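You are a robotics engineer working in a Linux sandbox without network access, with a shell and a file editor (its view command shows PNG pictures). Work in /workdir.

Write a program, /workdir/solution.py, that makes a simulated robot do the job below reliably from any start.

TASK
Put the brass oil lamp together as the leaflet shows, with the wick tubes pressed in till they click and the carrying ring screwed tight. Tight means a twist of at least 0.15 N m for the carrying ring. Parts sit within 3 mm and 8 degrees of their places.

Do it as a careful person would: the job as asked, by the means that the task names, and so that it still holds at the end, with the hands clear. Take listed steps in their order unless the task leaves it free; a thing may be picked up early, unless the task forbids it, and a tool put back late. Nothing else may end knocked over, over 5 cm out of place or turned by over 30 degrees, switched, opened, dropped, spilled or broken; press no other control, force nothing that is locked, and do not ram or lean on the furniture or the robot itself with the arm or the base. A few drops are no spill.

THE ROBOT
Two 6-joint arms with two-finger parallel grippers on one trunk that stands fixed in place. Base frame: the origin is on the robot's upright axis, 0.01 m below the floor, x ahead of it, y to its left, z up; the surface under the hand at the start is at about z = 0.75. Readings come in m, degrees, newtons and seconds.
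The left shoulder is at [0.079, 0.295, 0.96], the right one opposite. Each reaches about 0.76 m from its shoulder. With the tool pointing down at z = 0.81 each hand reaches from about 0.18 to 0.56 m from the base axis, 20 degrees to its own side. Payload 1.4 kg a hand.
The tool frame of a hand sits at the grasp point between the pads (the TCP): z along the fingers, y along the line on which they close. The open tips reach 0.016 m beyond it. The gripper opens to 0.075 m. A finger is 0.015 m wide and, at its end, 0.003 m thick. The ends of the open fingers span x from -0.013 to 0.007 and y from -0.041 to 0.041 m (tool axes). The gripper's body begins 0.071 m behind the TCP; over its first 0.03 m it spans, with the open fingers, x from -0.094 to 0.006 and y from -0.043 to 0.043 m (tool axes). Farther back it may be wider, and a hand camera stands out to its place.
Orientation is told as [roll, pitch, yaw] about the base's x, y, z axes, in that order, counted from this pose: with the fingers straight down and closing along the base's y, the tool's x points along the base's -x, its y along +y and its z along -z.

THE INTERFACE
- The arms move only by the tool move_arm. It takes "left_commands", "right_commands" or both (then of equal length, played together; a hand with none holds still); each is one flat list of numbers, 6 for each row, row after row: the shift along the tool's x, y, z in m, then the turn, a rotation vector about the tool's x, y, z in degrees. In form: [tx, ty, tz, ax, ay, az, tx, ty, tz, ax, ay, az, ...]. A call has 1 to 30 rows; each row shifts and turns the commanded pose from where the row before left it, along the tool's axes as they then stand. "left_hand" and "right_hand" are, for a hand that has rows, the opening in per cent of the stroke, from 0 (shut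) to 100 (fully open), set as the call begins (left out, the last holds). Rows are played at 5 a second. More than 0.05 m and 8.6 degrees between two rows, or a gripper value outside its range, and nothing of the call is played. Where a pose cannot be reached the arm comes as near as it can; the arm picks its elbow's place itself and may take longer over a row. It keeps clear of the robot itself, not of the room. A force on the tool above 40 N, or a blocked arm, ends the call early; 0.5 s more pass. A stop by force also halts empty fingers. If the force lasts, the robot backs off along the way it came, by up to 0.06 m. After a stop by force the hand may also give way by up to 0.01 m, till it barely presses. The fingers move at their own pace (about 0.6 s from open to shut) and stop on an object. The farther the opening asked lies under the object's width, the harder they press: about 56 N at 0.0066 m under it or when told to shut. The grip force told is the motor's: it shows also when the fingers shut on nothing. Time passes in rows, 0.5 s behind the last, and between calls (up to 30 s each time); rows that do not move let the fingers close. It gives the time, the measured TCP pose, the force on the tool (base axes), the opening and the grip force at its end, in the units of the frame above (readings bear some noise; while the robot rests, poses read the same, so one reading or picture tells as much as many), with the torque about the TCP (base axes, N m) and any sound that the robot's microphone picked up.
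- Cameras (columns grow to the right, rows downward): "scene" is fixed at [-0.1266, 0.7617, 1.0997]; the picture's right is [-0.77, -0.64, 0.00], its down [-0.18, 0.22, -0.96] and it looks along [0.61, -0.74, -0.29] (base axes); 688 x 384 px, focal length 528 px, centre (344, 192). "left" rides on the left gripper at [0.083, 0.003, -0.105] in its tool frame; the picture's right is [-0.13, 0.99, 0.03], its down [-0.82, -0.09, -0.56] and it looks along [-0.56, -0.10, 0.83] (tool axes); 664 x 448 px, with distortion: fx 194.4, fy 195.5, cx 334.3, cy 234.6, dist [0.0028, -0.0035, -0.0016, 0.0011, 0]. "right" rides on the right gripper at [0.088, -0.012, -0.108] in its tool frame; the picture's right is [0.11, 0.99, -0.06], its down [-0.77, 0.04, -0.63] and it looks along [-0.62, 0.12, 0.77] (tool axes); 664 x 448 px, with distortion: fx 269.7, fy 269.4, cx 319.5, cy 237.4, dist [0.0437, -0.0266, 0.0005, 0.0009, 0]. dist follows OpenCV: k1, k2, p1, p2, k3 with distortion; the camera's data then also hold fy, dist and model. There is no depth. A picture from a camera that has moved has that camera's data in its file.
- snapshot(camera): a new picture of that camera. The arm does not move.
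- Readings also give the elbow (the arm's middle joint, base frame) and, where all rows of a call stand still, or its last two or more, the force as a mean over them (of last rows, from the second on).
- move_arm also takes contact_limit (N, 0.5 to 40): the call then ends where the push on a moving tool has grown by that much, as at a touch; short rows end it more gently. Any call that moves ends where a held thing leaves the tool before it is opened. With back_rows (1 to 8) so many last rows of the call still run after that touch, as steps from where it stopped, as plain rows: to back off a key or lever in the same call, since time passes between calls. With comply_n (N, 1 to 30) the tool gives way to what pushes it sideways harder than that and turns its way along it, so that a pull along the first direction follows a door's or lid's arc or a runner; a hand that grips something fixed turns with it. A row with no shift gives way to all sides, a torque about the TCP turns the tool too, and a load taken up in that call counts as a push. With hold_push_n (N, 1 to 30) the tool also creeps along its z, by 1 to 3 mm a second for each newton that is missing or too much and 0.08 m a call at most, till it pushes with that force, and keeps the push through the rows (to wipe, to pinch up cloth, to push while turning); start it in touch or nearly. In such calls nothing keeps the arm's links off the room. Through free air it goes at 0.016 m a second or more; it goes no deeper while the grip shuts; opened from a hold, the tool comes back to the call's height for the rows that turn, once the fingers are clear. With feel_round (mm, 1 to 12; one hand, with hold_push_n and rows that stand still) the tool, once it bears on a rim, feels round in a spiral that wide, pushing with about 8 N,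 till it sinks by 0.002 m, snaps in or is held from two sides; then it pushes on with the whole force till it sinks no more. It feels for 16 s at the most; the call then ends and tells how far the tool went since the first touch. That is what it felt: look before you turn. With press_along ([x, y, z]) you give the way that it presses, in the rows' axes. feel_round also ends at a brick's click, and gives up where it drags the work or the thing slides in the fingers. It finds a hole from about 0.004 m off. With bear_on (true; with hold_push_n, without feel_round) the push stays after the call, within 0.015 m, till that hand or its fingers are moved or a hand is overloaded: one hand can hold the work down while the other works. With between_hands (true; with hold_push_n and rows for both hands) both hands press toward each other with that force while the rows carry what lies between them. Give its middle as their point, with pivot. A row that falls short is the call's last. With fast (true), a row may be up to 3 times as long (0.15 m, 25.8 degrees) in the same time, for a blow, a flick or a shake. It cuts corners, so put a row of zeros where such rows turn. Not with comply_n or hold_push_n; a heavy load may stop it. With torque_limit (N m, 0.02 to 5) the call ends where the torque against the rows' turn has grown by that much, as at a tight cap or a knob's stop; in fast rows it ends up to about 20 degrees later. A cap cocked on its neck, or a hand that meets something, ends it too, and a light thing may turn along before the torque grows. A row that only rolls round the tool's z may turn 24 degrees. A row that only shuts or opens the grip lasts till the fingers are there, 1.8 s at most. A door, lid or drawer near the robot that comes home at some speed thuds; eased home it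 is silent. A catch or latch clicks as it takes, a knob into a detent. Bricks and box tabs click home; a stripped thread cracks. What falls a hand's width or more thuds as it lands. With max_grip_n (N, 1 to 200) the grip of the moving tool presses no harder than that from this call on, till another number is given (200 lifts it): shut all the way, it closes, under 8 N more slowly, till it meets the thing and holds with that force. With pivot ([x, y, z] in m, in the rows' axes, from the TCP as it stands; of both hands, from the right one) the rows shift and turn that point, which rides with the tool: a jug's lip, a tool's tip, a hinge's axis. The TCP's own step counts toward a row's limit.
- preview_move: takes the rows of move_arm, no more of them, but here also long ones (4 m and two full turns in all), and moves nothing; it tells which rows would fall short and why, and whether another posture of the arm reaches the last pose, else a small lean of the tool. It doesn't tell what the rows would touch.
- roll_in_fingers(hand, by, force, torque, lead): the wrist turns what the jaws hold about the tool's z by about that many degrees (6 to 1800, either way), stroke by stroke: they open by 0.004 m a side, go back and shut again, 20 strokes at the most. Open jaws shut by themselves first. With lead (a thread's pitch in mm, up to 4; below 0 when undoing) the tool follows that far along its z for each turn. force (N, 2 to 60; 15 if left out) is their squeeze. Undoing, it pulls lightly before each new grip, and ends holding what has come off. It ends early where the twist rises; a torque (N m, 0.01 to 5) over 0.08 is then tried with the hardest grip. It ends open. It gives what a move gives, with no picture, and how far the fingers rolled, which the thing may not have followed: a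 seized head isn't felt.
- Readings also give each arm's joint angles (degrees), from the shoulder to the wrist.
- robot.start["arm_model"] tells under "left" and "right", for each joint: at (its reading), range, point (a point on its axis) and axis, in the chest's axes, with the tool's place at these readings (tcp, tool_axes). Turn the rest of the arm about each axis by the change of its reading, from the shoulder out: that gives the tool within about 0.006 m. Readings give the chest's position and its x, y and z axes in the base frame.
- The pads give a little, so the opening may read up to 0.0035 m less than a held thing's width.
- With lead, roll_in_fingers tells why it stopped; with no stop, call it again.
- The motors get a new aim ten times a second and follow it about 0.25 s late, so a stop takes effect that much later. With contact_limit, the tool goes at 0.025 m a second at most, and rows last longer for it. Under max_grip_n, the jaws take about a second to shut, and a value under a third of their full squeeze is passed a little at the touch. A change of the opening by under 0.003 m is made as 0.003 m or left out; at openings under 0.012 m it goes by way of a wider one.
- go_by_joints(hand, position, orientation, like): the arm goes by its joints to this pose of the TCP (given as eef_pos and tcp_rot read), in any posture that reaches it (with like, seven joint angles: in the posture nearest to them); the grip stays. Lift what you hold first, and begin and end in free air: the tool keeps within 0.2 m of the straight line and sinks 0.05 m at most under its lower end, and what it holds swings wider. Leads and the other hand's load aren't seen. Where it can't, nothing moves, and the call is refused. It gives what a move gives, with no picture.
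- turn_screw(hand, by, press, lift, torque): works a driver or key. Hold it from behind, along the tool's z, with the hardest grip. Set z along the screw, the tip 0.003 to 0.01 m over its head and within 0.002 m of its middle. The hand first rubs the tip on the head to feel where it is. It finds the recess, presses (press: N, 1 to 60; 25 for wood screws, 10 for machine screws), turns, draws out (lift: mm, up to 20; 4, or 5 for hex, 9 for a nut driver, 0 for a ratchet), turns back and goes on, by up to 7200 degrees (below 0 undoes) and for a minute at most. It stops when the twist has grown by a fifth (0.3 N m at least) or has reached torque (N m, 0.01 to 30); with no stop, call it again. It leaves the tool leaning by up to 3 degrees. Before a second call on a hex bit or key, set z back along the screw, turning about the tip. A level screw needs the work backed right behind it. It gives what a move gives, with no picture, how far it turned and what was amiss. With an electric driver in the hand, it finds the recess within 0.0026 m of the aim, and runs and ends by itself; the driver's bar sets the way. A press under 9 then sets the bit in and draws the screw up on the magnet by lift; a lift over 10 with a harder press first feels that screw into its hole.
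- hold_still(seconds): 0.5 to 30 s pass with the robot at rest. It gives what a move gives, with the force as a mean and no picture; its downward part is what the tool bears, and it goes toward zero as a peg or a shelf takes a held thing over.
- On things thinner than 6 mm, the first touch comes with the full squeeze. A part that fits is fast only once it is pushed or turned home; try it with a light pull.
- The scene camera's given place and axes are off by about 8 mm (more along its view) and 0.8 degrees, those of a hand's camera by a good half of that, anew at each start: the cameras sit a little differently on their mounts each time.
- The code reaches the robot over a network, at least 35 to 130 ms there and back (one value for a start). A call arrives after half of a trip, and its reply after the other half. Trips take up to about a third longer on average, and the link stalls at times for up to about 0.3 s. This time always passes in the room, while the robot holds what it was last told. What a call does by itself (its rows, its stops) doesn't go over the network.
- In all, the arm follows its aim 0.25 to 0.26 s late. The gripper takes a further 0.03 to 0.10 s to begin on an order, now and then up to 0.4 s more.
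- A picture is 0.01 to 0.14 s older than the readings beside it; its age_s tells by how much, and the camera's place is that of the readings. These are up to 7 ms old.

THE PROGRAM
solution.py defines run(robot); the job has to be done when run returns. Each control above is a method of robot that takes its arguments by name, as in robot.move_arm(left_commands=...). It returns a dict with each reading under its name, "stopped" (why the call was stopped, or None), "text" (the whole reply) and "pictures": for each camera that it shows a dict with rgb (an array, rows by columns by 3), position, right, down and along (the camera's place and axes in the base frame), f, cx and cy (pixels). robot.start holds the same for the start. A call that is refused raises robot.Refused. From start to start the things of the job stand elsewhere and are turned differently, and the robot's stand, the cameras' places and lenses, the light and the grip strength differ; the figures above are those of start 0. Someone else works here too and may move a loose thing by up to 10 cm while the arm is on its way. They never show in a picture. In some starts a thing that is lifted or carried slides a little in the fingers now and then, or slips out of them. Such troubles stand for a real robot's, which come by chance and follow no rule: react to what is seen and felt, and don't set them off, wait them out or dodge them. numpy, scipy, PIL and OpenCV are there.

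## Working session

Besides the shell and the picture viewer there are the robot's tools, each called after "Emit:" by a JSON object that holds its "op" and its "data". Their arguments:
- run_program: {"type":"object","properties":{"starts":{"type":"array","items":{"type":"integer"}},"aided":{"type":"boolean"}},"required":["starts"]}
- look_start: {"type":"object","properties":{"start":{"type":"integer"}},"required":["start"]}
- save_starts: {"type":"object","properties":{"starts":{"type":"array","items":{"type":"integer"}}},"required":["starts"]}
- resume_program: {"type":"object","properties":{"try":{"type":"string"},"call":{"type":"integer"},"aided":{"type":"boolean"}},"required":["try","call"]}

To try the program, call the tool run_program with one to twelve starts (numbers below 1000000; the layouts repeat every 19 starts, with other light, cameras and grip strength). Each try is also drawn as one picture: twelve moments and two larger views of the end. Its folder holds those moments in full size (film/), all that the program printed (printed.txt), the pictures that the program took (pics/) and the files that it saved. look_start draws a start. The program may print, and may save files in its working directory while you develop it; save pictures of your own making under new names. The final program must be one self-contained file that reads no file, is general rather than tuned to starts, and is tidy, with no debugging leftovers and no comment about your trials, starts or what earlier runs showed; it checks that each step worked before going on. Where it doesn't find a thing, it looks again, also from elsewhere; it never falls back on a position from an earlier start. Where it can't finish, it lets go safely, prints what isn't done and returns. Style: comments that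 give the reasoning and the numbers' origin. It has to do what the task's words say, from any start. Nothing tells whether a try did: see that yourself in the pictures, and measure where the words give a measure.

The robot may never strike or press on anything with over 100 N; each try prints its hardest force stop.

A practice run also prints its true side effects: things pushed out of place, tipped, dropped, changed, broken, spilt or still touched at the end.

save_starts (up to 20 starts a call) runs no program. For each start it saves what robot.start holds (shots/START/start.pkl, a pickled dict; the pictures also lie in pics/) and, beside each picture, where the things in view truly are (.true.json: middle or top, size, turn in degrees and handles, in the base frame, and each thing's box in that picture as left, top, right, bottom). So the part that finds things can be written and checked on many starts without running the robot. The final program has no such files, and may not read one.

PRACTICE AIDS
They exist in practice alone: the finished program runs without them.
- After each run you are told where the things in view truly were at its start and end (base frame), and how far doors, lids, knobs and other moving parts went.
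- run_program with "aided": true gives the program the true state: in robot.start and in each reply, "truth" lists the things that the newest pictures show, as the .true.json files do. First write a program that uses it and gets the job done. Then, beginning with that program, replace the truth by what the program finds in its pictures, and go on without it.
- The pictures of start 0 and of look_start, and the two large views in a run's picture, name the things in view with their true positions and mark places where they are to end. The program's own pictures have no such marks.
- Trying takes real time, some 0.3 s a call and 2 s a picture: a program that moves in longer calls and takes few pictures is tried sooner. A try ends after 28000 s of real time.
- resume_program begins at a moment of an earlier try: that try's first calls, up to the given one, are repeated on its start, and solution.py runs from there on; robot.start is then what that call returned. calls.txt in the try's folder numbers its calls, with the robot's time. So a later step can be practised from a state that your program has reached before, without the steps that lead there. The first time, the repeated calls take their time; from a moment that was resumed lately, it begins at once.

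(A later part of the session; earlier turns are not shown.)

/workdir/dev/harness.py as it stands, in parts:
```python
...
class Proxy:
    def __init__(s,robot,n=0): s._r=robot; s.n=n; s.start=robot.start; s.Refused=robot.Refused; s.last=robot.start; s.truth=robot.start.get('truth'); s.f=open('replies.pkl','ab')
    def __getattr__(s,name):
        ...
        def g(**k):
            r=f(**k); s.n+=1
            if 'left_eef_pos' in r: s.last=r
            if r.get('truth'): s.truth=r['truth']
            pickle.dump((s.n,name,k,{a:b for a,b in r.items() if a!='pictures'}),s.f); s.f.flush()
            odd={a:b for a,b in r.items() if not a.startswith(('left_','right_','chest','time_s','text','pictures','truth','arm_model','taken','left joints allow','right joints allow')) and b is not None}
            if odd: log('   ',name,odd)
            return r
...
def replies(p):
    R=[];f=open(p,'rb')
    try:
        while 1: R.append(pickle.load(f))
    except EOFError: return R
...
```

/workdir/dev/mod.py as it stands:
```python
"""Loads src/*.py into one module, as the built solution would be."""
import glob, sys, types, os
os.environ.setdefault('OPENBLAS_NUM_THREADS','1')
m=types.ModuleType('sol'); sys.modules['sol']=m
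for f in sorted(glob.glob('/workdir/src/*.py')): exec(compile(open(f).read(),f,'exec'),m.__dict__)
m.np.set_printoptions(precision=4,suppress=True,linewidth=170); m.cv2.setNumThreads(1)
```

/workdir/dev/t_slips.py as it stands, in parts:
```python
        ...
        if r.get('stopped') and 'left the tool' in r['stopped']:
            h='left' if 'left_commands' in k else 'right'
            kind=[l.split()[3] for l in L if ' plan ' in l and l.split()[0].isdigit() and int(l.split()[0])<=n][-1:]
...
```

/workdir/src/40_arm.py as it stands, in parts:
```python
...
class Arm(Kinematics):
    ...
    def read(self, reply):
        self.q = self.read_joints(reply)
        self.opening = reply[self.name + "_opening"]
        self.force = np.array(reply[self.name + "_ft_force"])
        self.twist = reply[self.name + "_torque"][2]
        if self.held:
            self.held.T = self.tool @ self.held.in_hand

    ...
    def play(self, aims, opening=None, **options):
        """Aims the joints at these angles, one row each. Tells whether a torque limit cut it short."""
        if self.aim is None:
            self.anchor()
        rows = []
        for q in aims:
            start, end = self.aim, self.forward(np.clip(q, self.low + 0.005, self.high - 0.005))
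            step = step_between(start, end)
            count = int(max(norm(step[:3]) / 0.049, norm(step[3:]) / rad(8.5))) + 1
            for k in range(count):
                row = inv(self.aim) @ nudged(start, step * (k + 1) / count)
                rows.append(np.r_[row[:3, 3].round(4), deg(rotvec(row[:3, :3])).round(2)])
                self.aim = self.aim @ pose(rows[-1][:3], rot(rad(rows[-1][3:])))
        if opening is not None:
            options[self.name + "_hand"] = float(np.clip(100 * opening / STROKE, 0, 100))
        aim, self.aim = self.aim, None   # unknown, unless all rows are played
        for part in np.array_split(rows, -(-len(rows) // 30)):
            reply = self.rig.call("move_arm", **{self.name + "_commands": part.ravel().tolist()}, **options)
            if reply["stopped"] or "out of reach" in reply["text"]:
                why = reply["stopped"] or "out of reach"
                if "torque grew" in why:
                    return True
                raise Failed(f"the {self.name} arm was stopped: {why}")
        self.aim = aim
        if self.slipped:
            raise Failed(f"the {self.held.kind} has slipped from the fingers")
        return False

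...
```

```bash
cd /workdir && grep "plan\|closed\|SETBACK\|RETRY\|found\|nudge\|put back\|checkpoint 1\|trace\|hunt\|doubted\|stopped\|refit" runs/050_start88/log.txt | cut -c1-165 | sed 's/array//; s/np.float64//g' | uniq -f2 | head -120; echo ======; awk '$1<1250' runs/049_start88/log.txt | grep -A22 "STAGED DROP cap" | grep "STAGED\|found\|guesses\|hunt" | cut -c1-170
```

```text
1342 2309s plan cap [ 0.421 -0.122  0.842] 57 ('right', 6.81, (0, 0, 9), -44, ([ 0.343, -0.136,  0.899]), 0)
1370 2349s SETBACK the fingers do not get to their place 
1392 2387s plan cap [ 0.421 -0.122  0.842] 57 ('left', 7.2, (0, 0, 11), 93, ([ 0.345, -0.135,  0.899]), 0)
1392 2387s plan cap [0.35  0.    0.757] 0 ('right', 0.32, (0, 0, 9), 24, ([ 0.345, -0.135,  0.899]), 0)
1392 2387s plan cap [ 0.421 -0.122  0.842] 57 ('left', 13.46, (0, 0, 9), 101, ([0.343, 0.087, 0.751]), 90)
1410 2439s   closed 0.0151 [ -1.6   1.   -0.  -18.2  12.5  -3.8]
1413 2449s     move_arm {'stopped': 'stopped in row 18 (left hand): the held thing left the tool; the commanded pose is now the measured one', 'stopped in row 18 (le
1413 2449s SETBACK the left arm was stopped: stopped in row 18 (left hand): the held thing left the tool; the commanded pose is now the measured one 
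1416 2453s put back 0 1.8424248466039395
1416 2453s SETBACK no free way for the left arm 
1418 2467s put back 8763 6.353198307405108
1429 2484s trace [0.004 0.084 0.   ] 0.9523672142827094
1438 2497s SETBACK the lamp is not where it was 
1452 2518s doubted cap [0.3483 0.1232 0.751 ]
1461 2532s SETBACK the cap is not in its seat 
1467 2543s doubted cap [0.3483 0.1232 0.751 ]
1470 2548s refit cap [3.5 2.3 1.4] [0.02 0.03]
1470 2548s SETBACK the cap is no longer where it was 
1484 2568s hunt ['cap', 'cap'] [0.3517 0.1255]
1525 2632s found cap [0.371 0.117 0.751] 0.54 z -0.3
1525 2632s hunt ['cap'] [0.3  0.24]
1540 2653s hunt ['cap'] [0.3 0. ]
1555 2674s hunt ['cap'] [0.55 0.24]
1570 2696s hunt ['cap'] [0.55 0.  ]
1586 2727s hunt ['cap'] [0.3  0.48]
1601 2750s hunt ['cap'] [ 0.3  -0.24]
1630 2792s hunt ['cap'] [0.55 0.48]
1671 2858s hunt ['cap'] [ 0.55 -0.24]
1688 2889s hunt ['cap'] [ 0.3  -0.48]
1703 2912s hunt ['cap'] [ 0.55 -0.48]
1748 2990s found cap [ 0.434 -0.069  0.84 ] 0.33 z 84.6
1748 2990s plan cap [0.371 0.117 0.751] 90 ('left', 3.87, (0, 0, 9), -62, ([ 0.401, -0.014,  0.899]), 0)
1748 2990s plan cap [ 0.434 -0.069  0.84 ] 72 None
1756 3014s refit cap [ 0.  -0.4  0.2] [0.52 0.62]
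1756 3014s plan cap [0.371 0.117 0.751] 89 ('left', 3.86, (0, 0, 9), -61, ([ 0.401, -0.014,  0.899]), 0)
1759 3023s refit cap [ 0.1 -0.1  0.3] [0.48 0.66 0.38]
1764 3030s   closed 0.0139 [  0.4   1.3   0.9 -12.6  -2.5   3.8]
1789 3062s checkpoint 12 rss 253 112 cpu 92 15:48
1797 3079s plan cap [ 0.434 -0.069  0.84 ] 72 ('left', 14.74, (0, 0, 11), -25, ([ 0.339, -0.075,  0.899]), 0)
1797 3079s plan cap [ 0.475 -0.2    0.757] 0 ('right', 0.32, (0, 0, 9), 24, ([ 0.339, -0.075,  0.899]), 0)
1797 3079s plan cap [ 0.434 -0.069  0.84 ] 72 ('left', 21.43, (0, 0, 11), -25, ([0.425, 0.075, 0.744]), 0)
1810 3112s   closed 0.0 [ 10.7   3.6  -0.9 -37.  -25.    3.3]
1810 3112s SETBACK the fingers missed the cap 
1826 3136s hunt ['cap'] [ 0.4339 -0.069 ]
1841 3163s hunt ['cap'] [0.55 0.  ]
1859 3199s hunt ['cap'] [0.3 0. ]
1874 3221s hunt ['cap'] [ 0.55 -0.24]
1891 3252s hunt ['cap'] [ 0.3  -0.24]
1906 3272s hunt ['cap'] [0.55 0.24]
1935 3319s hunt ['cap'] [0.3  0.24]
1962 3360s hunt ['cap'] [ 0.55 -0.48]
1991 3408s hunt ['cap'] [ 0.3  -0.48]
2006 3434s hunt ['cap'] [0.55 0.48]
2035 3478s hunt ['cap'] [0.3  0.48]
2070 3538s found cap [ 0.424 -0.038  0.838] 0.46 z 86.3
2076 3557s plan cap [ 0.424 -0.038  0.838] 87 ('left', 2.58, (0, 0, 9), 15, ([ 0.339, -0.077,  0.899]), 0)
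2106 3604s   closed 0.0061 [  0.6   5.1 -11.3  27.4 -37.2   9.3]
2106 3604s SETBACK the fingers missed the cap 
2122 3628s hunt ['cap'] [ 0.4244 -0.0378]
2137 3658s hunt ['cap'] [0.3 0. ]
2154 3685s hunt ['cap'] [0.55 0.  ]
2170 3713s hunt ['cap'] [ 0.3  -0.24]
2211 3785s found cap [ 0.377 -0.295  0.777] 0.35 z 18.6
2217 3798s refit cap [ 0.9 -1.5 -0.4] [0.12 0.34]
2217 3798s plan cap [ 0.377 -0.297  0.777] 16 ('right', 0.52, (0, 0, 9), 24, ([ 0.339, -0.074,  0.899]), 0)
2221 3805s refit cap [-1.8 -0.7  0.3] [-0.01  0.33  0.21]
2224 3809s   closed 0.0181 [-0.5 -0.9  1.2  2.6 -1.6 -3.2]
2249 3842s checkpoint 13 rss 271 112 cpu 163 16:00
2269 3878s refit lid [-0.5 -0.1  0.3] [0.56 0.82]
2269 3878s plan lid [ 0.579 -0.152  0.754] 0 ('right', 0.28, (0, 0, 17), 28, ([ 0.4  , -0.075,  0.895]), 0)
2272 3886s refit lid [-0.   0.   0.1] [0.56 0.81 0.56]
2279 3896s   closed 0.0166 [  0.7   0.8   1.6   2.2 -10.4  -0. ]
2299 3920s checkpoint 14 rss 271 112 cpu 171 16:01
======
917 1607s STAGED DROP cap [0.442 0.033 0.914]
934 1632s hunt ['cap'] [0.4404 0.0329]
963 1678s     guesses [0.536 0.089 0.75 ] c89 0.60 c89~ 0.51 c152~ 0.31 c136~ 0.28 c89 0.28 t90 0.27 c35~ 0.27 t90 0.25
963 1678s found cap [0.535 0.089 0.751] 0.6 z -0.3
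1030 1793s STAGED DROP cap [0.28  0.314 0.813]
1048 1820s hunt ['cap'] [0.2816 0.3136]
1077 1863s     guesses [0.281 0.314 0.755] c0 0.63 c1~ 0.60 c0~ 0.57 c177~ 0.55 c90 0.32 c89 0.30 c89 0.29 t89 0.26
1077 1863s hunt ['cap'] [0.3  0.24]
1092 1885s hunt ['cap'] [0.3  0.48]
1107 1906s hunt ['cap'] [0.55 0.24]
1122 1927s hunt ['cap'] [0.3 0. ]
1137 1949s hunt ['cap'] [0.55 0.48]
1152 1973s hunt ['cap'] [0.55 0.  ]
```

```bash
cd /workdir/dev; python - <<'E'
from harness import *
from collections import defaultdict
D=defaultdict(list)
for f in sorted(glob.glob('/workdir/runs/04[149]_start*/replies.pkl')):
    R=replies(f); kind=None
    for l in open(f.replace('replies.pkl','log.txt')):
        w=l.split()
        if len(w)>3 and w[2]=='refit': kind=w[3]
        if len(w)>3 and w[2]=='closed' and kind not in('foot','shield'):
            n=int(w[0]); a,b=R[n-1],R[n]; h='left' if 'left_commands' in a[2] else 'right'
            if b[2].get(h+'_hand') is None and len(b[2].get(h+'_commands',[]))>=30: D[kind].append((round(1000*(b[3][h+'_eef_pos'][2]-a[3][h+'_eef_pos'][2])),b[3][h+'_ft_force'][2]))
for k,v in D.items(): v=sorted(v); print(k,len(v),v[:5],v[-2:])
E
grep -h -B1 " found " ../runs/04[149]*/log.txt | awk '$1>190' | grep " found " | sed 's/\[.*\]//' | awk '{print $4,$5}' | sort | awk '{a[$1]=a[$1]" "$2} END{for(k in a) print k,substr(a[k],1,70)}'
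```

```text
font 47 [(37, -6.1), (37, -5.9), (38, -6.0), (38, -5.8), (38, -5.2)] [(42, -4.9), (43, -5.5)]
ball 37 [(37, -2.6), (38, -2.9), (39, -2.3), (39, -2.2), (40, -3.1)] [(44, -3.2), (50, -0.7)]
baluster 38 [(39, -4.7), (39, -4.6), (40, -4.1), (40, -3.9), (40, -3.6)] [(47, -1.3), (52, -4.5)]
dish 36 [(38, -4.4), (38, -3.8), (39, -4.6), (39, -4.5), (39, -4.4)] [(43, -4.1), (44, -4.6)]
tube 177 [(38, -2.1), (39, -2.5), (39, -2.5), (39, -2.4), (39, -2.2)] [(45, -1.8), (45, -1.5)]
None 7 [(40, -3.1), (40, -2.6), (40, -2.4), (40, -2.0), (41, -2.6)] [(41, -1.8), (42, -0.7)]
cap 141 [(14, -12.2), (36, -0.4), (38, -2.4), (39, -3.0), (39, -2.9)] [(45, -1.8), (47, -1.6)]
lid 34 [(37, -3.5), (38, -3.8), (38, -3.2), (38, -3.1), (38, -3.1)] [(45, -2.1), (56, -1.0)]
arm 34 [(38, -1.4), (39, -3.0), (40, -3.2), (40, -3.0), (40, -2.7)] [(48, -2.2), (48, -1.9)]
ring 40 [(37, -2.5), (38, -3.3), (39, -3.4), (39, -2.7), (39, -2.6)] [(43, -1.8), (44, -1.3)]
no  arm arm arm arm arm arm arm ring ring ring ring ring ring ring ring r
dish  0.61 0.74 0.8 0.87
cap  0.36 0.39 0.4 0.46 0.5 0.5 0.51 0.51 0.52 0.52 0.52 0.53 0.53 0.54 0.
baluster  0.53 0.53 0.6 0.62 0.65 0.65
ball  0.41 0.48 0.54 0.55 0.55 0.58 0.62 0.66 0.74
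lid  0.65 0.71 0.72 0.8 0.87
font  0.5 0.54 0.57 0.63
ring  0.33 0.36 0.36 0.38 0.38 0.38 0.39 0.39 0.39 0.39 0.55
arm  0.44 0.48 0.5 0.51 0.53 0.53 0.54
shield  0.42 0.53 0.56 0.57 0.63 0.68 0.7 0.76
tube  0.39 0.51 0.53 0.54 0.56 0.57 0.57 0.57 0.59 0.59 0.6 0.6 0.61 0.62 0
```

```bash
cd /workdir; wc -l src/*.py; df -h . | tail -1
```

```text
   123 src/10_geometry.py
   151 src/20_kinematics.py
   124 src/25_solids.py
   104 src/27_parts.py
   117 src/30_view.py
   204 src/35_calibration.py
   217 src/40_arm.py
    98 src/45_space.py
   111 src/50_fitting.py
   104 src/53_table.py
   261 src/55_search.py
   166 src/60_bench.py
   100 src/62_stock.py
   130 src/65_grips.py
   318 src/70_handling.py
   270 src/72_mounting.py
   262 src/75_job.py
  2860 total
/dev/vda        252G   48G   34G  59% /
```

```bash
cd /workdir; cat src/62_stock.py
```

```text
# ------------------------------------------------------------------- stock

class Stock(Bench):
    """Finds the parts, and finds them again when they are no longer where they were."""

    trail = np.array([0.4, 0.0])   # where the search for what is missing begins
    vain_hunts = 0
    strays = ()                    # the kinds that have left the places where the table's map shows them

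    def missing(self):
        return list((Counter(PARTS) - Counter(part.kind for part in self.parts)).elements())

    def add(self, thing):
        if thing:
            log('found', thing.kind, thing.middle.round(3), round(thing.score, 2), 'z', round((thing.lowest - self.table.z) / MM, 1))
            self.parts.append(thing)
            if thing.kind not in self.strays or thing.lowest > self.table.z + 0.005:
                self.table.leave_out(thing)
        return thing

    def lose(self, thing):
        self.parts.remove(thing)
        self.trail, self.vain_hunts = thing.middle, 0
        self.strays += (thing.kind,)

    def evidence(self, views, centre, reach, height):
        centre = np.r_[centre[:2], self.table.z]
        return Evidence(views, centre - (*reach, 0.008), centre + (*reach, height), self.table.holds)

    def take_stock(self, views):
        learn_table_colours(views)
        self.table = Table(views)
        evidence = self.evidence(views, (0.525, 0), (0.425, 0.85), 0.09)
        self.find_large(views, evidence, [], 0.2)
        self.level(views)
        barren = []
        self.look_closely(evidence, barren, [], self.table.specks())
        self.level([])
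        self.look_into_dish(0.35)
        self.trail = barren[0].middle if barren else self.trail

    def find_large(self, views, evidence, fallen, least):
        for kind in self.missing():
            if kind not in SMALL:
                thing = self.add(find_part(views, evidence, [kind], self.parts, self.scale, self.table.z, fallen, least))
                if thing and kind == "foot":   # all parts share one size, which the largest tells best
                    fit(best_views(views, thing.middle, 14), [([thing], freedom(0.003, 0.003, 0.01, 0, 0.03))])
                    self.scale = thing.scale

    def look_closely(self, evidence, barren, fallen, specks=()):
        """Goes to wherever brass is left over, then to any other speck on the table.
        Places that turn out empty are added to barren."""
        def allowed(places):   # on the table or on something low, and not the leaflet's print
            height, cell = places[..., 2] - self.table.z, self.table.cell(places)
            top = np.maximum(0.02 + self.table.heights[cell], 0.045 * bool(fallen))
            return (-0.003 < height) & (height < np.minimum(top, self.table.margin[cell]))

        while self.missing() and len(barren) < 30:
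            evidence.explain(self.parts + barren)
            places = [p for p in specks if all(norm(p - t.middle) > t.shape.radius for t in self.parts + barren)]
            place = next((p for p in (evidence.densest(allowed), *places) if p is not None), None)
            if place is None:
                return
            count, size = len(self.parts), max(shape_of(kind, self.scale).radius for kind in self.missing())
            views = self.close_ups(place, viewing_distance(size), 4 if fallen else 3)
            near = self.evidence(views, place, (1.8 * size,) * 2, 0.08 if fallen else 0.06)
            self.find_large(views, near, fallen, 0.33)
            if set(self.missing()) & set(SMALL):
                thing = find_part(views, near, SMALL, self.parts, self.scale, self.table.z, fallen, 0.33)
                self.add(thing if thing and allowed(thing.middle) else None)
            if len(self.parts) == count:
                barren.append(Thing("ball", pose(place - 0.014 * Z), 1.3))

    def look_into_dish(self, least):
        if "cap" in self.missing() and "dish" not in self.missing():
            dish = self.part("dish")
            views = self.close_ups(dish.middle, 0.21, 6, dish, 30)
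            fit(views, [([dish], freedom(0.003, 0.002, 0.005))], self.parts)
            while "cap" in self.missing():
                merit, cap = search_dish(views, dish, "cap", [part for part in self.parts if part.kind in SMALL])
                cap.score = merit   #dev
                if not self.add(cap if merit > least else None):
                    return

    def hunt(self):
        """Looks for what is missing: round the place where it last was, then all over the table."""
        if self.missing() and self.vain_hunts == 1:   # it may have knocked a small part away, and be taken for that
            self.parts = [part for part in self.parts if part.kind not in SMALL or part in self.lamp]
        barren, places = [], grid((0.3, 0.55), np.linspace(-0.48, 0.48, 5))
        for place in [self.trail[:2], *places[np.argsort(norm(places - self.trail[:2], axis=1))]]:
            if not self.missing():
                return
            log('hunt', self.missing(), place)
            views = self.close_ups(np.r_[place, self.table.z], 0.28, 5)
            evidence = self.evidence(views, place, (0.2, 0.2), 0.09)
            fallen = [kind for kind in self.missing() if kind != "foot"]
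            self.find_large(views, evidence, fallen, 0.5)
            self.look_closely(evidence, barren, fallen)
        self.look_into_dish(0.3)
        self.vain_hunts += bool(self.missing())
```

```bash
cd /workdir; cat src/55_search.py src/53_table.py
```

```text
# ----------------------------------------------------------------- finding

# Large parts are looked for first, since a small part's shape would fit into their brass too.
PARTS = ["foot", "dish", "font", "arm", "shield", "shield", "baluster", "lid", "ring", "ball"] + ["cap", "tube"] * 4
SMALL = ["ball", "cap", "tube"]                # these can be told apart from near by only
PERCHED = ("shield", "ring", "cap", "tube")   # these may be on a holder or in the dish
FOLD = {"font": 4, "arm": 2, "ring": 2, "shield": 2}   # the other parts are round
# The tilts from upright (degrees, about its x axis) at which a part can rest.
RESTS = {"foot": [0], "baluster": (0, 88, 102, 180), "ball": (0, 90), "tube": (90, 0), "cap": (0, 90),
         "lid": (0, 135, 180), "dish": (0, 172), "font": (0, 180), "arm": (0, 85), "ring": (0, 95), "shield": (0, 94)}


class Evidence:
    """For each small cell of a box, whether the views show brass there that no known thing
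    accounts for (up to 1), or show that there is none (down to -1)."""

    CELL = 0.0025

    def __init__(self, views, low, high, allowed):
        self.views, self.low = views, np.asarray(low)
        self.size = 4 * np.int32(np.ceil((high - self.low) / (4 * self.CELL)))
        self.brass = [np.dstack([v.colour[..., 3], np.uint8(~v.own_hand(2))]) for v in views]
        coarse = grid(*[np.arange(0, n, 4) for n in self.size])
        coarse = coarse[allowed(self.place(coarse + 1.5))]
        grown = [np.dstack([cv2.dilate(b[..., 0], np.ones((2 * int(0.007 * self.zoom(v)) + 1,) * 2)), b[..., 1]])
                 for v, b in zip(views, self.brass)]
        coarse = coarse[self.absence(self.place(coarse + 1.5), grown) < 0.3]
        batches = np.array_split(np.int32(coarse[:, None] + grid(*[range(4)] * 3)).reshape(-1, 3), 8)
        self.cells = np.vstack([cells[self.absence(self.place(cells), self.brass) < 0.6] for cells in batches])
        self.value = 1 - 2 * self.absence(self.place(self.cells), self.brass) / 0.6

    def place(self, cells):
        return self.low + (cells + 0.5) * self.CELL

    def zoom(self, view):
        nearest = np.clip(view.place, self.low, self.low + self.size * self.CELL)
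        return view.focal[0] / max(0.12, norm(view.place - nearest))

    def absence(self, points, images):
        """The share of the views that show no brass at each point; nearer ones count more."""
        self.pixels = [np.float32(view.project(points)) for view in self.views]
        weights, brass = np.zeros((2, len(self.views), len(points)), np.float32)
        for k, (view, image, pixels) in enumerate(zip(self.views, images, self.pixels)):
            brass[k], free = sample(image, pixels).T
            weights[k] = free * view.inside(pixels) / (0.02 + ((points - view.place) ** 2).sum(1))
        self.shares = weights / (weights.sum(0) + 1e-9) * brass / 255
        return np.where((weights > 0).sum(0) >= 2, 1 - self.shares.sum(0), 1)

    def explain(self, things):
        """Leaves out the brass that these things account for."""
        left = sum(share * (1 - sample(np.uint8(view.shadow([(t.shape, t.T) for t in things], 1)), pixels))
                   for view, pixels, share in zip(self.views, self.pixels, self.shares))
        self.fresh = np.minimum(self.value, 4 * left - 0.8)
        self.field = np.full(self.size, -1, np.float32)
        self.field[tuple(self.cells.T)] = self.fresh

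    def candidates(self, kind, scale, tilt, floor, perched):
        """Resting poses in which a part is filled by it and not surrounded by it: pairs of merit and thing."""
        shape, found = shape_of(kind, scale), []
        core, halo = Thing(kind, np.eye(4), scale).core, picked(shape.layer(6 * MM), 80)
        key = core[np.argmin(norm(core - core.mean(0), axis=1))]
        seeds = self.cells[self.fresh > -0.2]
        fold = FOLD.get(kind, np.inf) if tilt % 180 == 0 else 1
        for T in spin(Z, compass(int(2 * np.pi * shape.radius / 0.007 / fold) + 1) / fold) @ spin(X, rad(tilt)):
            inner, outer = (np.int32(np.round(apply(T, points - key) / self.CELL)) for points in (core, halo))
            lowest = self.place(seeds)[:, 2] + apply(T, shape.corners - key)[:, 2].min() - floor
            places = seeds[(lowest > -0.007) & (lowest < (0.03 if perched else 0.007))]
            for step, kept in ((16, 4000), (4, 1000)):
                places = places[np.argsort(-self.cover(self.field, places[:, None] + inner[::step]))[:kept]]
            merit = self.cover(self.field, places[:, None] + inner) - 0.5 * self.cover(self.field, places[:, None] + outer)
            for _ in range(4 if len(places) else 0):
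                best = places[np.argmax(merit)]
                found.append((merit.max(), Thing(kind, shifted(T, self.place(best) - apply(T, key)), scale)))
                merit[norm(places - best, axis=1) * self.CELL < shape.radius] = -9
        return found

    def tumbled(self, kind, scale, place):
        """Guesses for a part near a place that leans on something, by a random search that narrows down."""
        shape = shape_of(kind, scale)
        points = np.vstack([picked(Thing(kind, np.eye(4), scale).core, 80), picked(shape.layer(6 * MM), 40)]) - shape.middle
        T = pose(place + 0.25 * shape.radius * np.random.randn(800, 3), Rotation.random(800).as_matrix())
        for blur, kept in ((3, 300), (2, 100), (1, 40), (0.5, 40)):
            field, best = ndimage.gaussian_filter(self.field, blur), np.full(len(T), -9.0)
            for share in np.geomspace(1, 0.2, 16):
                trial = nudged(T, np.random.randn(len(T), 6) * np.repeat([1, 2 / shape.radius], 3) * share * blur * self.CELL)
                cells = np.int32((apply(trial, points) - self.low) / self.CELL)
                merit = self.cover(field, cells[:, :80]) - 0.5 * (blur <= 1) * self.cover(field, cells[:, 80:])
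                T[merit > best], best = trial[merit > best], np.maximum(best, merit)
            T = T[np.argsort(-best)[:kept]]
        return [Thing(kind, U @ pose(-shape.middle), scale) for U in T]

    def densest(self, allowed):
        """Where most of the brass that is left lies together; None if there is hardly any."""
        places = self.place(self.cells)
        mass = ndimage.uniform_filter(np.maximum(self.field + 0.6, 0), 5)[tuple(self.cells.T)] * allowed(places)
        log('   densest', round(float(mass.max(initial=0)), 2))
        return places[mass.argmax()] if mass.max(initial=0) > 0.2 else None

    def cover(self, field, cells):
        return field.ravel()[np.ravel_multi_index(np.moveaxis(cells, -1, 0), self.size, mode="clip")].mean(-1)


def best_views(views, point, count):
    """The views that show a point largest."""
    def zoom(view):
        free = all(np.isinf(solid.first_hit(apply(inv(T), view.place), apply(inv(T), [point])))
                   for solid, T in view.hands)
        return free * view.inside(view.project(point), 8) * view.focal[0] / norm(view.place - point)
    return sorted(views, key=zoom)[-count:]


def likeness(outlines):
    """How well outlines lie on edges of brass: about 0.7 if they are right, 0.1 by chance.
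    Inner edges add to it as far as they are met better than by chance (0.3)."""
    support = np.concatenate([outline.support for outline in outlines])
    detail = np.concatenate([outline.detail for outline in outlines])
    return support.sum() / (len(support) + 5) + 0.3 * (detail - 0.3).sum() / (len(detail) + 15)


def distinctness(outlines):
    """The like for edges of any colour, as of steel, or of brass before brass."""
    contrast = np.concatenate([outline.contrast for outline in outlines])
    return contrast.sum() / (len(contrast) + 5)


def brassiness(view, points):
    """How far a view shows brass (up to 1) or bare table (down to -1) at each set of points."""
    pixels = view.project(points)
    signs = (np.float32(view.colour[..., 3]) - view.bare) / 255 * ~view.own_hand(4)
    return np.mean(view.inside(pixels) * sample(signs, pixels), -1)


def presence(views, part, parts):
    """The share of brass in those pixels where this part alone would show it; 0.6 if there are none."""
    brass, area = 0.6 * 20, 20
    for view in views:
        own = ndimage.binary_erosion(view.shadow([(part.shape, part.T)]))
        own &= ~view.shadow([(p.shape, p.T) for p in parts if p is not part], 2) & ~view.own_hand(3)
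        brass, area = brass + view.colour[own, 3].sum() / 255, area + own.sum()
    return brass / area


def whiteness(views, point):
    """How clearly (0 to 1) a point shows as a wick does: twice as bright as the table, and not yellow."""
    colours = np.array([sample(v.rgb, v.project([point]))[0] / v.arm.table_colour for v in views])
    _, g, b = np.log(colours + 0.05).T
    return np.mean(np.sort(np.clip(np.minimum(b - 0.15, 0.3 - g + b) / 0.2, 0, 1))[len(views) // 3:])


def rated(guesses, views, others, tilt):
    """Fits the guesses, which may tilt by about so much. Returns pairs of merit and guess, the best first."""
    pairs = []
    for guess in guesses:
        play = freedom(0.003, 0.003, tilt, 0.2, 0.03 * (guess.kind == "foot"))
        merit = likeness(fit(views, [([guess], play)], others, 0.005)[0][0]) - 0.35 * tilt   # freedom flatters a fit
        if guess.kind == "tube":
            merit += 0.2 * whiteness(views, guess.at(0, 0, 30.5)) - 0.05
        if not any(norm(guess.middle - other.middle) < 0.011 for other in others):
            pairs.append((merit, guess))
    return sorted(pairs, key=lambda pair: -pair[0])


def end_for_end(tube):
    """A tube turned about its collar. Its outline fits fairly well that way, too."""
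    return Thing("tube", tube.T @ pose(0.029 * tube.scale * Z) @ spin(X, np.pi), tube.scale)


def distinct(guesses):
    """Leaves out the guesses that are turned almost like an earlier one."""
    kept = []
    for guess in guesses:
        twins = (guess.T @ spin(Z, compass(FOLD.get(guess.kind, 36))))[:, :3, :3]
        if all(norm(twins - other.T[:3, :3], axis=(1, 2)).min() * guess.shape.radius > 0.014 for other in kept):
            kept.append(guess)
    return kept


def find_part(views, evidence, kinds, known, scale, floor, fallen, least):
    """The best match for one of these kinds in the brass that is left; None if none is good.
    The kinds in fallen may lie in any way at all."""
    evidence.explain(known)
    rests = [(kind, tilt) for kind in kinds for tilt in RESTS[kind][:None if kind in (*fallen, "cap") else 1]]
    ranked = sorted([(merit, guess, (kind, tilt)) for kind, tilt in rests
                     for merit, guess in evidence.candidates(kind, scale, tilt, floor, kind in (*fallen, *PERCHED))],
                    key=lambda entry: -entry[0])
    best, found = least, None
    for _ in range(4):
        if not ranked or best > least + 0.2:
            break
        place, radius = ranked[0][1].middle, min(ranked[0][1].shape.radius, 0.03)
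        here = [entry for entry in ranked if norm(entry[1].middle - place) < radius]
        ranked = [entry for entry in ranked if norm(entry[1].middle - place) >= radius]
        resting = [guess for rest in rests for guess in distinct([g for _, g, r in here if r == rest][:30])[:3]]
        nearest = best_views(views, place, 6)
        pairs = rated(resting, nearest, known, 0.01)
        pairs += rated([end_for_end(guess) for _, guess in pairs if guess.kind == "tube"][:2], nearest, known, 0.01)
        leaning = [copy.copy(guess) for _, guess in pairs if guess.kind in fallen][:3]
        for kind in set(kinds) & set(fallen):
            leaning += distinct(evidence.tumbled(kind, scale, place))[:4]
        pairs += rated(leaning, nearest, known, 0.2)
        log('    guesses', place.round(3), ' '.join('%s%d%s %.2f' % (g.kind[0], deg(np.arccos(g.T[2, 2] * .99999)), '~' * (g in leaning), m) for m, g in sorted(pairs, key=lambda p: -p[0])[:8]))
        best, found = max([(best, found)] + pairs, key=lambda pair: pair[0])
    if found:   #dev
        found.score = best   #dev
    return found


def dish_floor(dish, points):
    """The height of the dish's inside under points in its frame."""
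    return np.interp(norm(points[..., :2], axis=-1) / MM / dish.scale, *DISH_FLOOR) * MM * dish.scale


def blotches(view, dish):
    """What a view shows that a round, empty dish would not, in four layers: darkness against the
    dish to both sides, the two parts of the slope of edges, and where these can be told at all."""
    inside = view.shadow([(dish.shape, dish.T)], 1)
    free = ~(view.shadow([(Solid(dish.shape.lumps[1:]), dish.T)], 1) | view.own_hand(3))
    spots = apply(inv(dish.T), view.at_height(np.argwhere(inside)[:, ::-1], dish.at(0, 0, 14)[2]))
    rays = spots - apply(inv(dish.T), view.place)
    for _ in range(8):
        floor = dish_floor(dish, unit(spots * (1, 1, 0)) * np.clip(norm(spots[:, :2], axis=1), 0.015, 0.045)[:, None])
        spots += 0.5 * rays * ((floor - spots[:, 2]) / rays[:, 2])[:, None]
    tones = cv2.GaussianBlur(np.float32(view.rgb), (0, 0), 0.8)
    turns = spin(Z, np.outer(np.linspace(-1, 1, 25), np.minimum(0.024 / norm(spots[:, :2], axis=1), 1.1)))
    around = sample(free * np.log(tones[..., 1] + 4), view.project((dish.T @ turns @ pose(spots))[..., :3, 3]))
    dark = view.colour[..., 3] / 255
    dark[inside] = np.clip((np.minimum(around[1:12], around[13:24]).max(0) - around[12] - 0.02) / 0.15, 0, 1)
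    dark = cv2.morphologyEx(dark * free, cv2.MORPH_CLOSE, np.ones((5, 5)))   # over a cap's gleam
    slope = np.stack([cv2.Sobel(tones, -1, dx, 1 - dx, scale=1 / 8) for dx in (1, 0)], -1)
    slope = np.take_along_axis(slope, norm(slope, axis=3).argmax(2)[..., None, None], 2)[:, :, 0]
    layers = np.dstack([dark, slope / np.hypot(norm(slope, axis=2, keepdims=True), 3), free])
    return np.float32(layers * free[..., None])


def search_dish(views, dish, kind, others):
    """Tries every way for a part to rest in the dish; returns the best merit with its thing."""
    shape, maps, found = shape_of(kind, dish.scale), [blotches(view, dish) for view in views], []
    spots = grid(*[np.arange(-48, 48.1, 1.5)] * 2, [0]) * MM
    spots = spots[np.abs(norm(spots, axis=1) - 0.031) < 0.017]
    for toward, tilt in [(0, 0), *grid(compass(8), [0.25]), *grid(compass(24), rad([57, 72, 87]))]:
        T = spin(Z, toward) @ spin(X, tilt) @ pose(-shape.middle)
        points = spots[:, None] + apply(T, thinned(shape.surface, 0.004))
        poses = dish.T @ shifted(T, spots + np.outer((dish_floor(dish, points) - points[..., 2]).max(1), Z))
        for other in others:
            poses = poses[norm(apply(poses, shape.middle) - other.middle, axis=1) > 0.021]
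        core = apply(poses, picked(shape.layer(-1.5 * MM), 30))
        cover = sum(sample(layers, view.project(core)).mean(1) for view, layers in zip(views, maps))
        cover = cover[:, 0] / (cover[:, 3] + 0.5)
        poses, cover = poses[np.argsort(cover)[-150:]], np.sort(cover)[-150:]
        edge = 0
        for view, layers in zip(views, maps):
            eye = apply(inv(dish.T @ T), view.place)
            points, along, outward, rim = shape.edges(eye, 0.002)
            rim &= np.isinf(shape.first_hit(eye, points + 0.1 * MM * outward))
            pixels = view.project(apply(poses, points[rim]))
            tangent = unit(view.project(apply(poses, points[rim] + MM * along[rim])) - pixels)
            slope = sample(layers, pixels)[..., 1:3]
            edge += (np.abs((slope[..., ::-1] * (1, -1) * tangent).sum(2)) - np.abs((slope * tangent).sum(2))).mean(1)
        merit = 0.3 * cover + edge / len(views)
        found.append((merit.max(), Thing(kind, poses[np.argmax(merit)], dish.scale)))
    return max(found, key=lambda pair: pair[0])
# ------------------------------------------------------------------- table

def learn_table_colours(views):
    """Each camera's colour of the table, which fills most of the space before the robot."""
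    spots = grid(np.arange(0.36, 0.56, 0.01), np.arange(-0.45, 0.45, 0.01), [0.75])
    for arm in dict.fromkeys(view.arm for view in views):
        colours = []
        for view in (v for v in views if v.arm is arm):
            pixels = view.project(spots)
            pixels = pixels[view.inside(pixels) & (sample(np.uint8(view.own_hand(6)), pixels) == 0)]
            colours.append(sample(view.rgb, pixels))
        arm.table_colour = np.median(np.vstack(colours), 0)
    for view in views:
        view.classify()


class Table:
    """The table top, and how high anything other than the lamp's parts stands on it."""

    CELL = 0.005
    XS, YS = np.arange(0.1, 0.95, CELL), np.arange(-0.85, 0.85, CELL)   # as far as the arms reach
    TALL = 0.1

    def __init__(self, views):
        masks = {view: np.dstack([view.bare, np.uint8(~view.own_hand(6))]) for view in views}
        self.spots = grid(self.XS, self.YS)
        # At the top's height the views agree best on where its edges are (things on it add 5 mm).
        heights = np.arange(0.71, 0.781, 0.005)
        votes = [self.votes(masks, np.c_[self.spots[::7], np.full(len(self.spots[::7]), z)]) for z in heights]
        self.z = heights[np.argmin([np.sum(bare * (seen - bare) / (seen + 1)) for bare, seen in votes])] - 0.005
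        self.carve(masks)

    @staticmethod
    def votes(masks, points):
        """How many views show bare table at each point, and how many show the point at all."""
        bare, seen = np.zeros((2, len(points)))
        for view, mask in masks.items():
            pixels = view.project(points)
            inside = view.inside(pixels)
            value, free = sample(mask, pixels[inside]).T
            bare[inside] += free * value / 255
            seen[inside] += free
        return bare, seen

    def carve(self, masks):
        """A spot is taken up from the table to the height at which the table shows behind it."""
        heights, taken = np.zeros(len(self.spots)), np.arange(len(self.spots))
        for height in np.arange(0.002, self.TALL + 0.004, 0.004):
            bare, seen = self.votes(masks, np.c_[self.spots[taken], np.full(len(taken), self.z + height)])
            taken = taken[bare < 0.6 + 0.1 * seen]
            heights[taken] = height + 0.002
        heights = heights.reshape(len(self.XS), -1)
        labels, _ = ndimage.label(ndimage.binary_opening(heights == 0, iterations=3))
        bare = np.argwhere(labels == np.argmax(np.bincount(labels[labels > 0])))
        corners = cv2.boxPoints(cv2.minAreaRect(np.float32(bare[:, ::-1])))
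        top = cv2.fillConvexPoly(np.zeros(heights.shape, np.uint8), np.int32(corners.round()), 1)
        top = ndimage.binary_erosion(top, iterations=1)
        tall = ndimage.binary_opening(heights >= self.TALL, iterations=3) | ~top
        self.margin = ndimage.distance_transform_edt(~tall) * self.CELL
        # The only tall thing on the table is the leaflet, which leans back by 30 degrees.
        heights[tall] = np.minimum(0.28, 0.02 + 2 * ndimage.distance_transform_edt(tall) * self.CELL)[tall]
        # Beyond the far and side edges there may be walls; between table and robot there is air.
        near = np.vstack([corners, [(self.cell((0, y))[1], 0) for y in (-0.6, 0.6)]])
        room = cv2.fillConvexPoly(np.zeros(heights.shape, np.uint8), cv2.convexHull(np.int32(near)), 1)
        heights[~top] = np.where(ndimage.binary_dilation(room, iterations=2), 0, 0.2)[~top]
        heights[top & ~tall & ~ndimage.binary_erosion(top, iterations=4)] = 0   # the edge's own blur
        # The table never shows behind the middle of something wide: that is a board, 22 mm high with its pegs.
        wide = ndimage.distance_transform_edt((heights > 0) & ~tall) * self.CELL > 0.035
        wide = ndimage.binary_dilation(wide, iterations=9)
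        self.heights = np.where(tall, heights, np.minimum(heights, np.where(wide, 0.022, 0.05)))

    def leave_out(self, part):
        """Takes a known part off the map. A holder that it stands on is 12 to 22 mm high."""
        gap = cKDTree(part.surface[:, :2]).query(self.spots, distance_upper_bound=0.05)[0].reshape(self.heights.shape)
        gap[self.margin == 0] = np.inf
        if part.lowest > self.z + 0.005 or part.kind in ("shield", "ring"):
            self.heights = np.minimum(self.heights, np.select([gap < 0.009, gap < 0.05], [0.012, 0.022], np.inf))
        else:
            self.heights[gap < 0.009] = 0

    def bar(self, places):
        """Notes that something as high as a holder may stand at these places."""
        np.maximum.at(self.heights, self.cell(places), 0.022)

    @property
    def points(self):
        """Points on the tops and sides of what stands on the table."""
        heights, lowest = self.heights.ravel(), ndimage.minimum_filter(self.heights, 3).ravel()
        sides = [np.c_[self.spots, np.full(len(lowest), h)][(lowest < h) & (h < heights)]
                 for h in np.arange(0.005, 0.28, 0.006)]
        return np.vstack(sides + [np.c_[self.spots, heights][heights > 0]]) + self.z * Z

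    def specks(self):
        """The places of small things that stand by themselves."""
        labels, _ = ndimage.label(ndimage.binary_dilation(self.heights > 0))
        spots = [self.spots[(labels == label).ravel() & (self.heights > 0.005).ravel()] for label in range(1, labels.max() + 1)]
        return [np.r_[s.mean(0), self.z + 0.008] for s in spots if 3 <= len(s) <= 80 and self.margin[self.cell(s)].min() > 0.01]

    def cell(self, points):
        cells = np.round((np.asarray(points)[..., :2] - (self.XS[0], self.YS[0])) / self.CELL)
        return tuple(np.moveaxis(np.int32(np.clip(cells, 0, (len(self.XS) - 1, len(self.YS) - 1))), -1, 0))

    def holds(self, points):
        return self.margin[self.cell(points)] > 0
```

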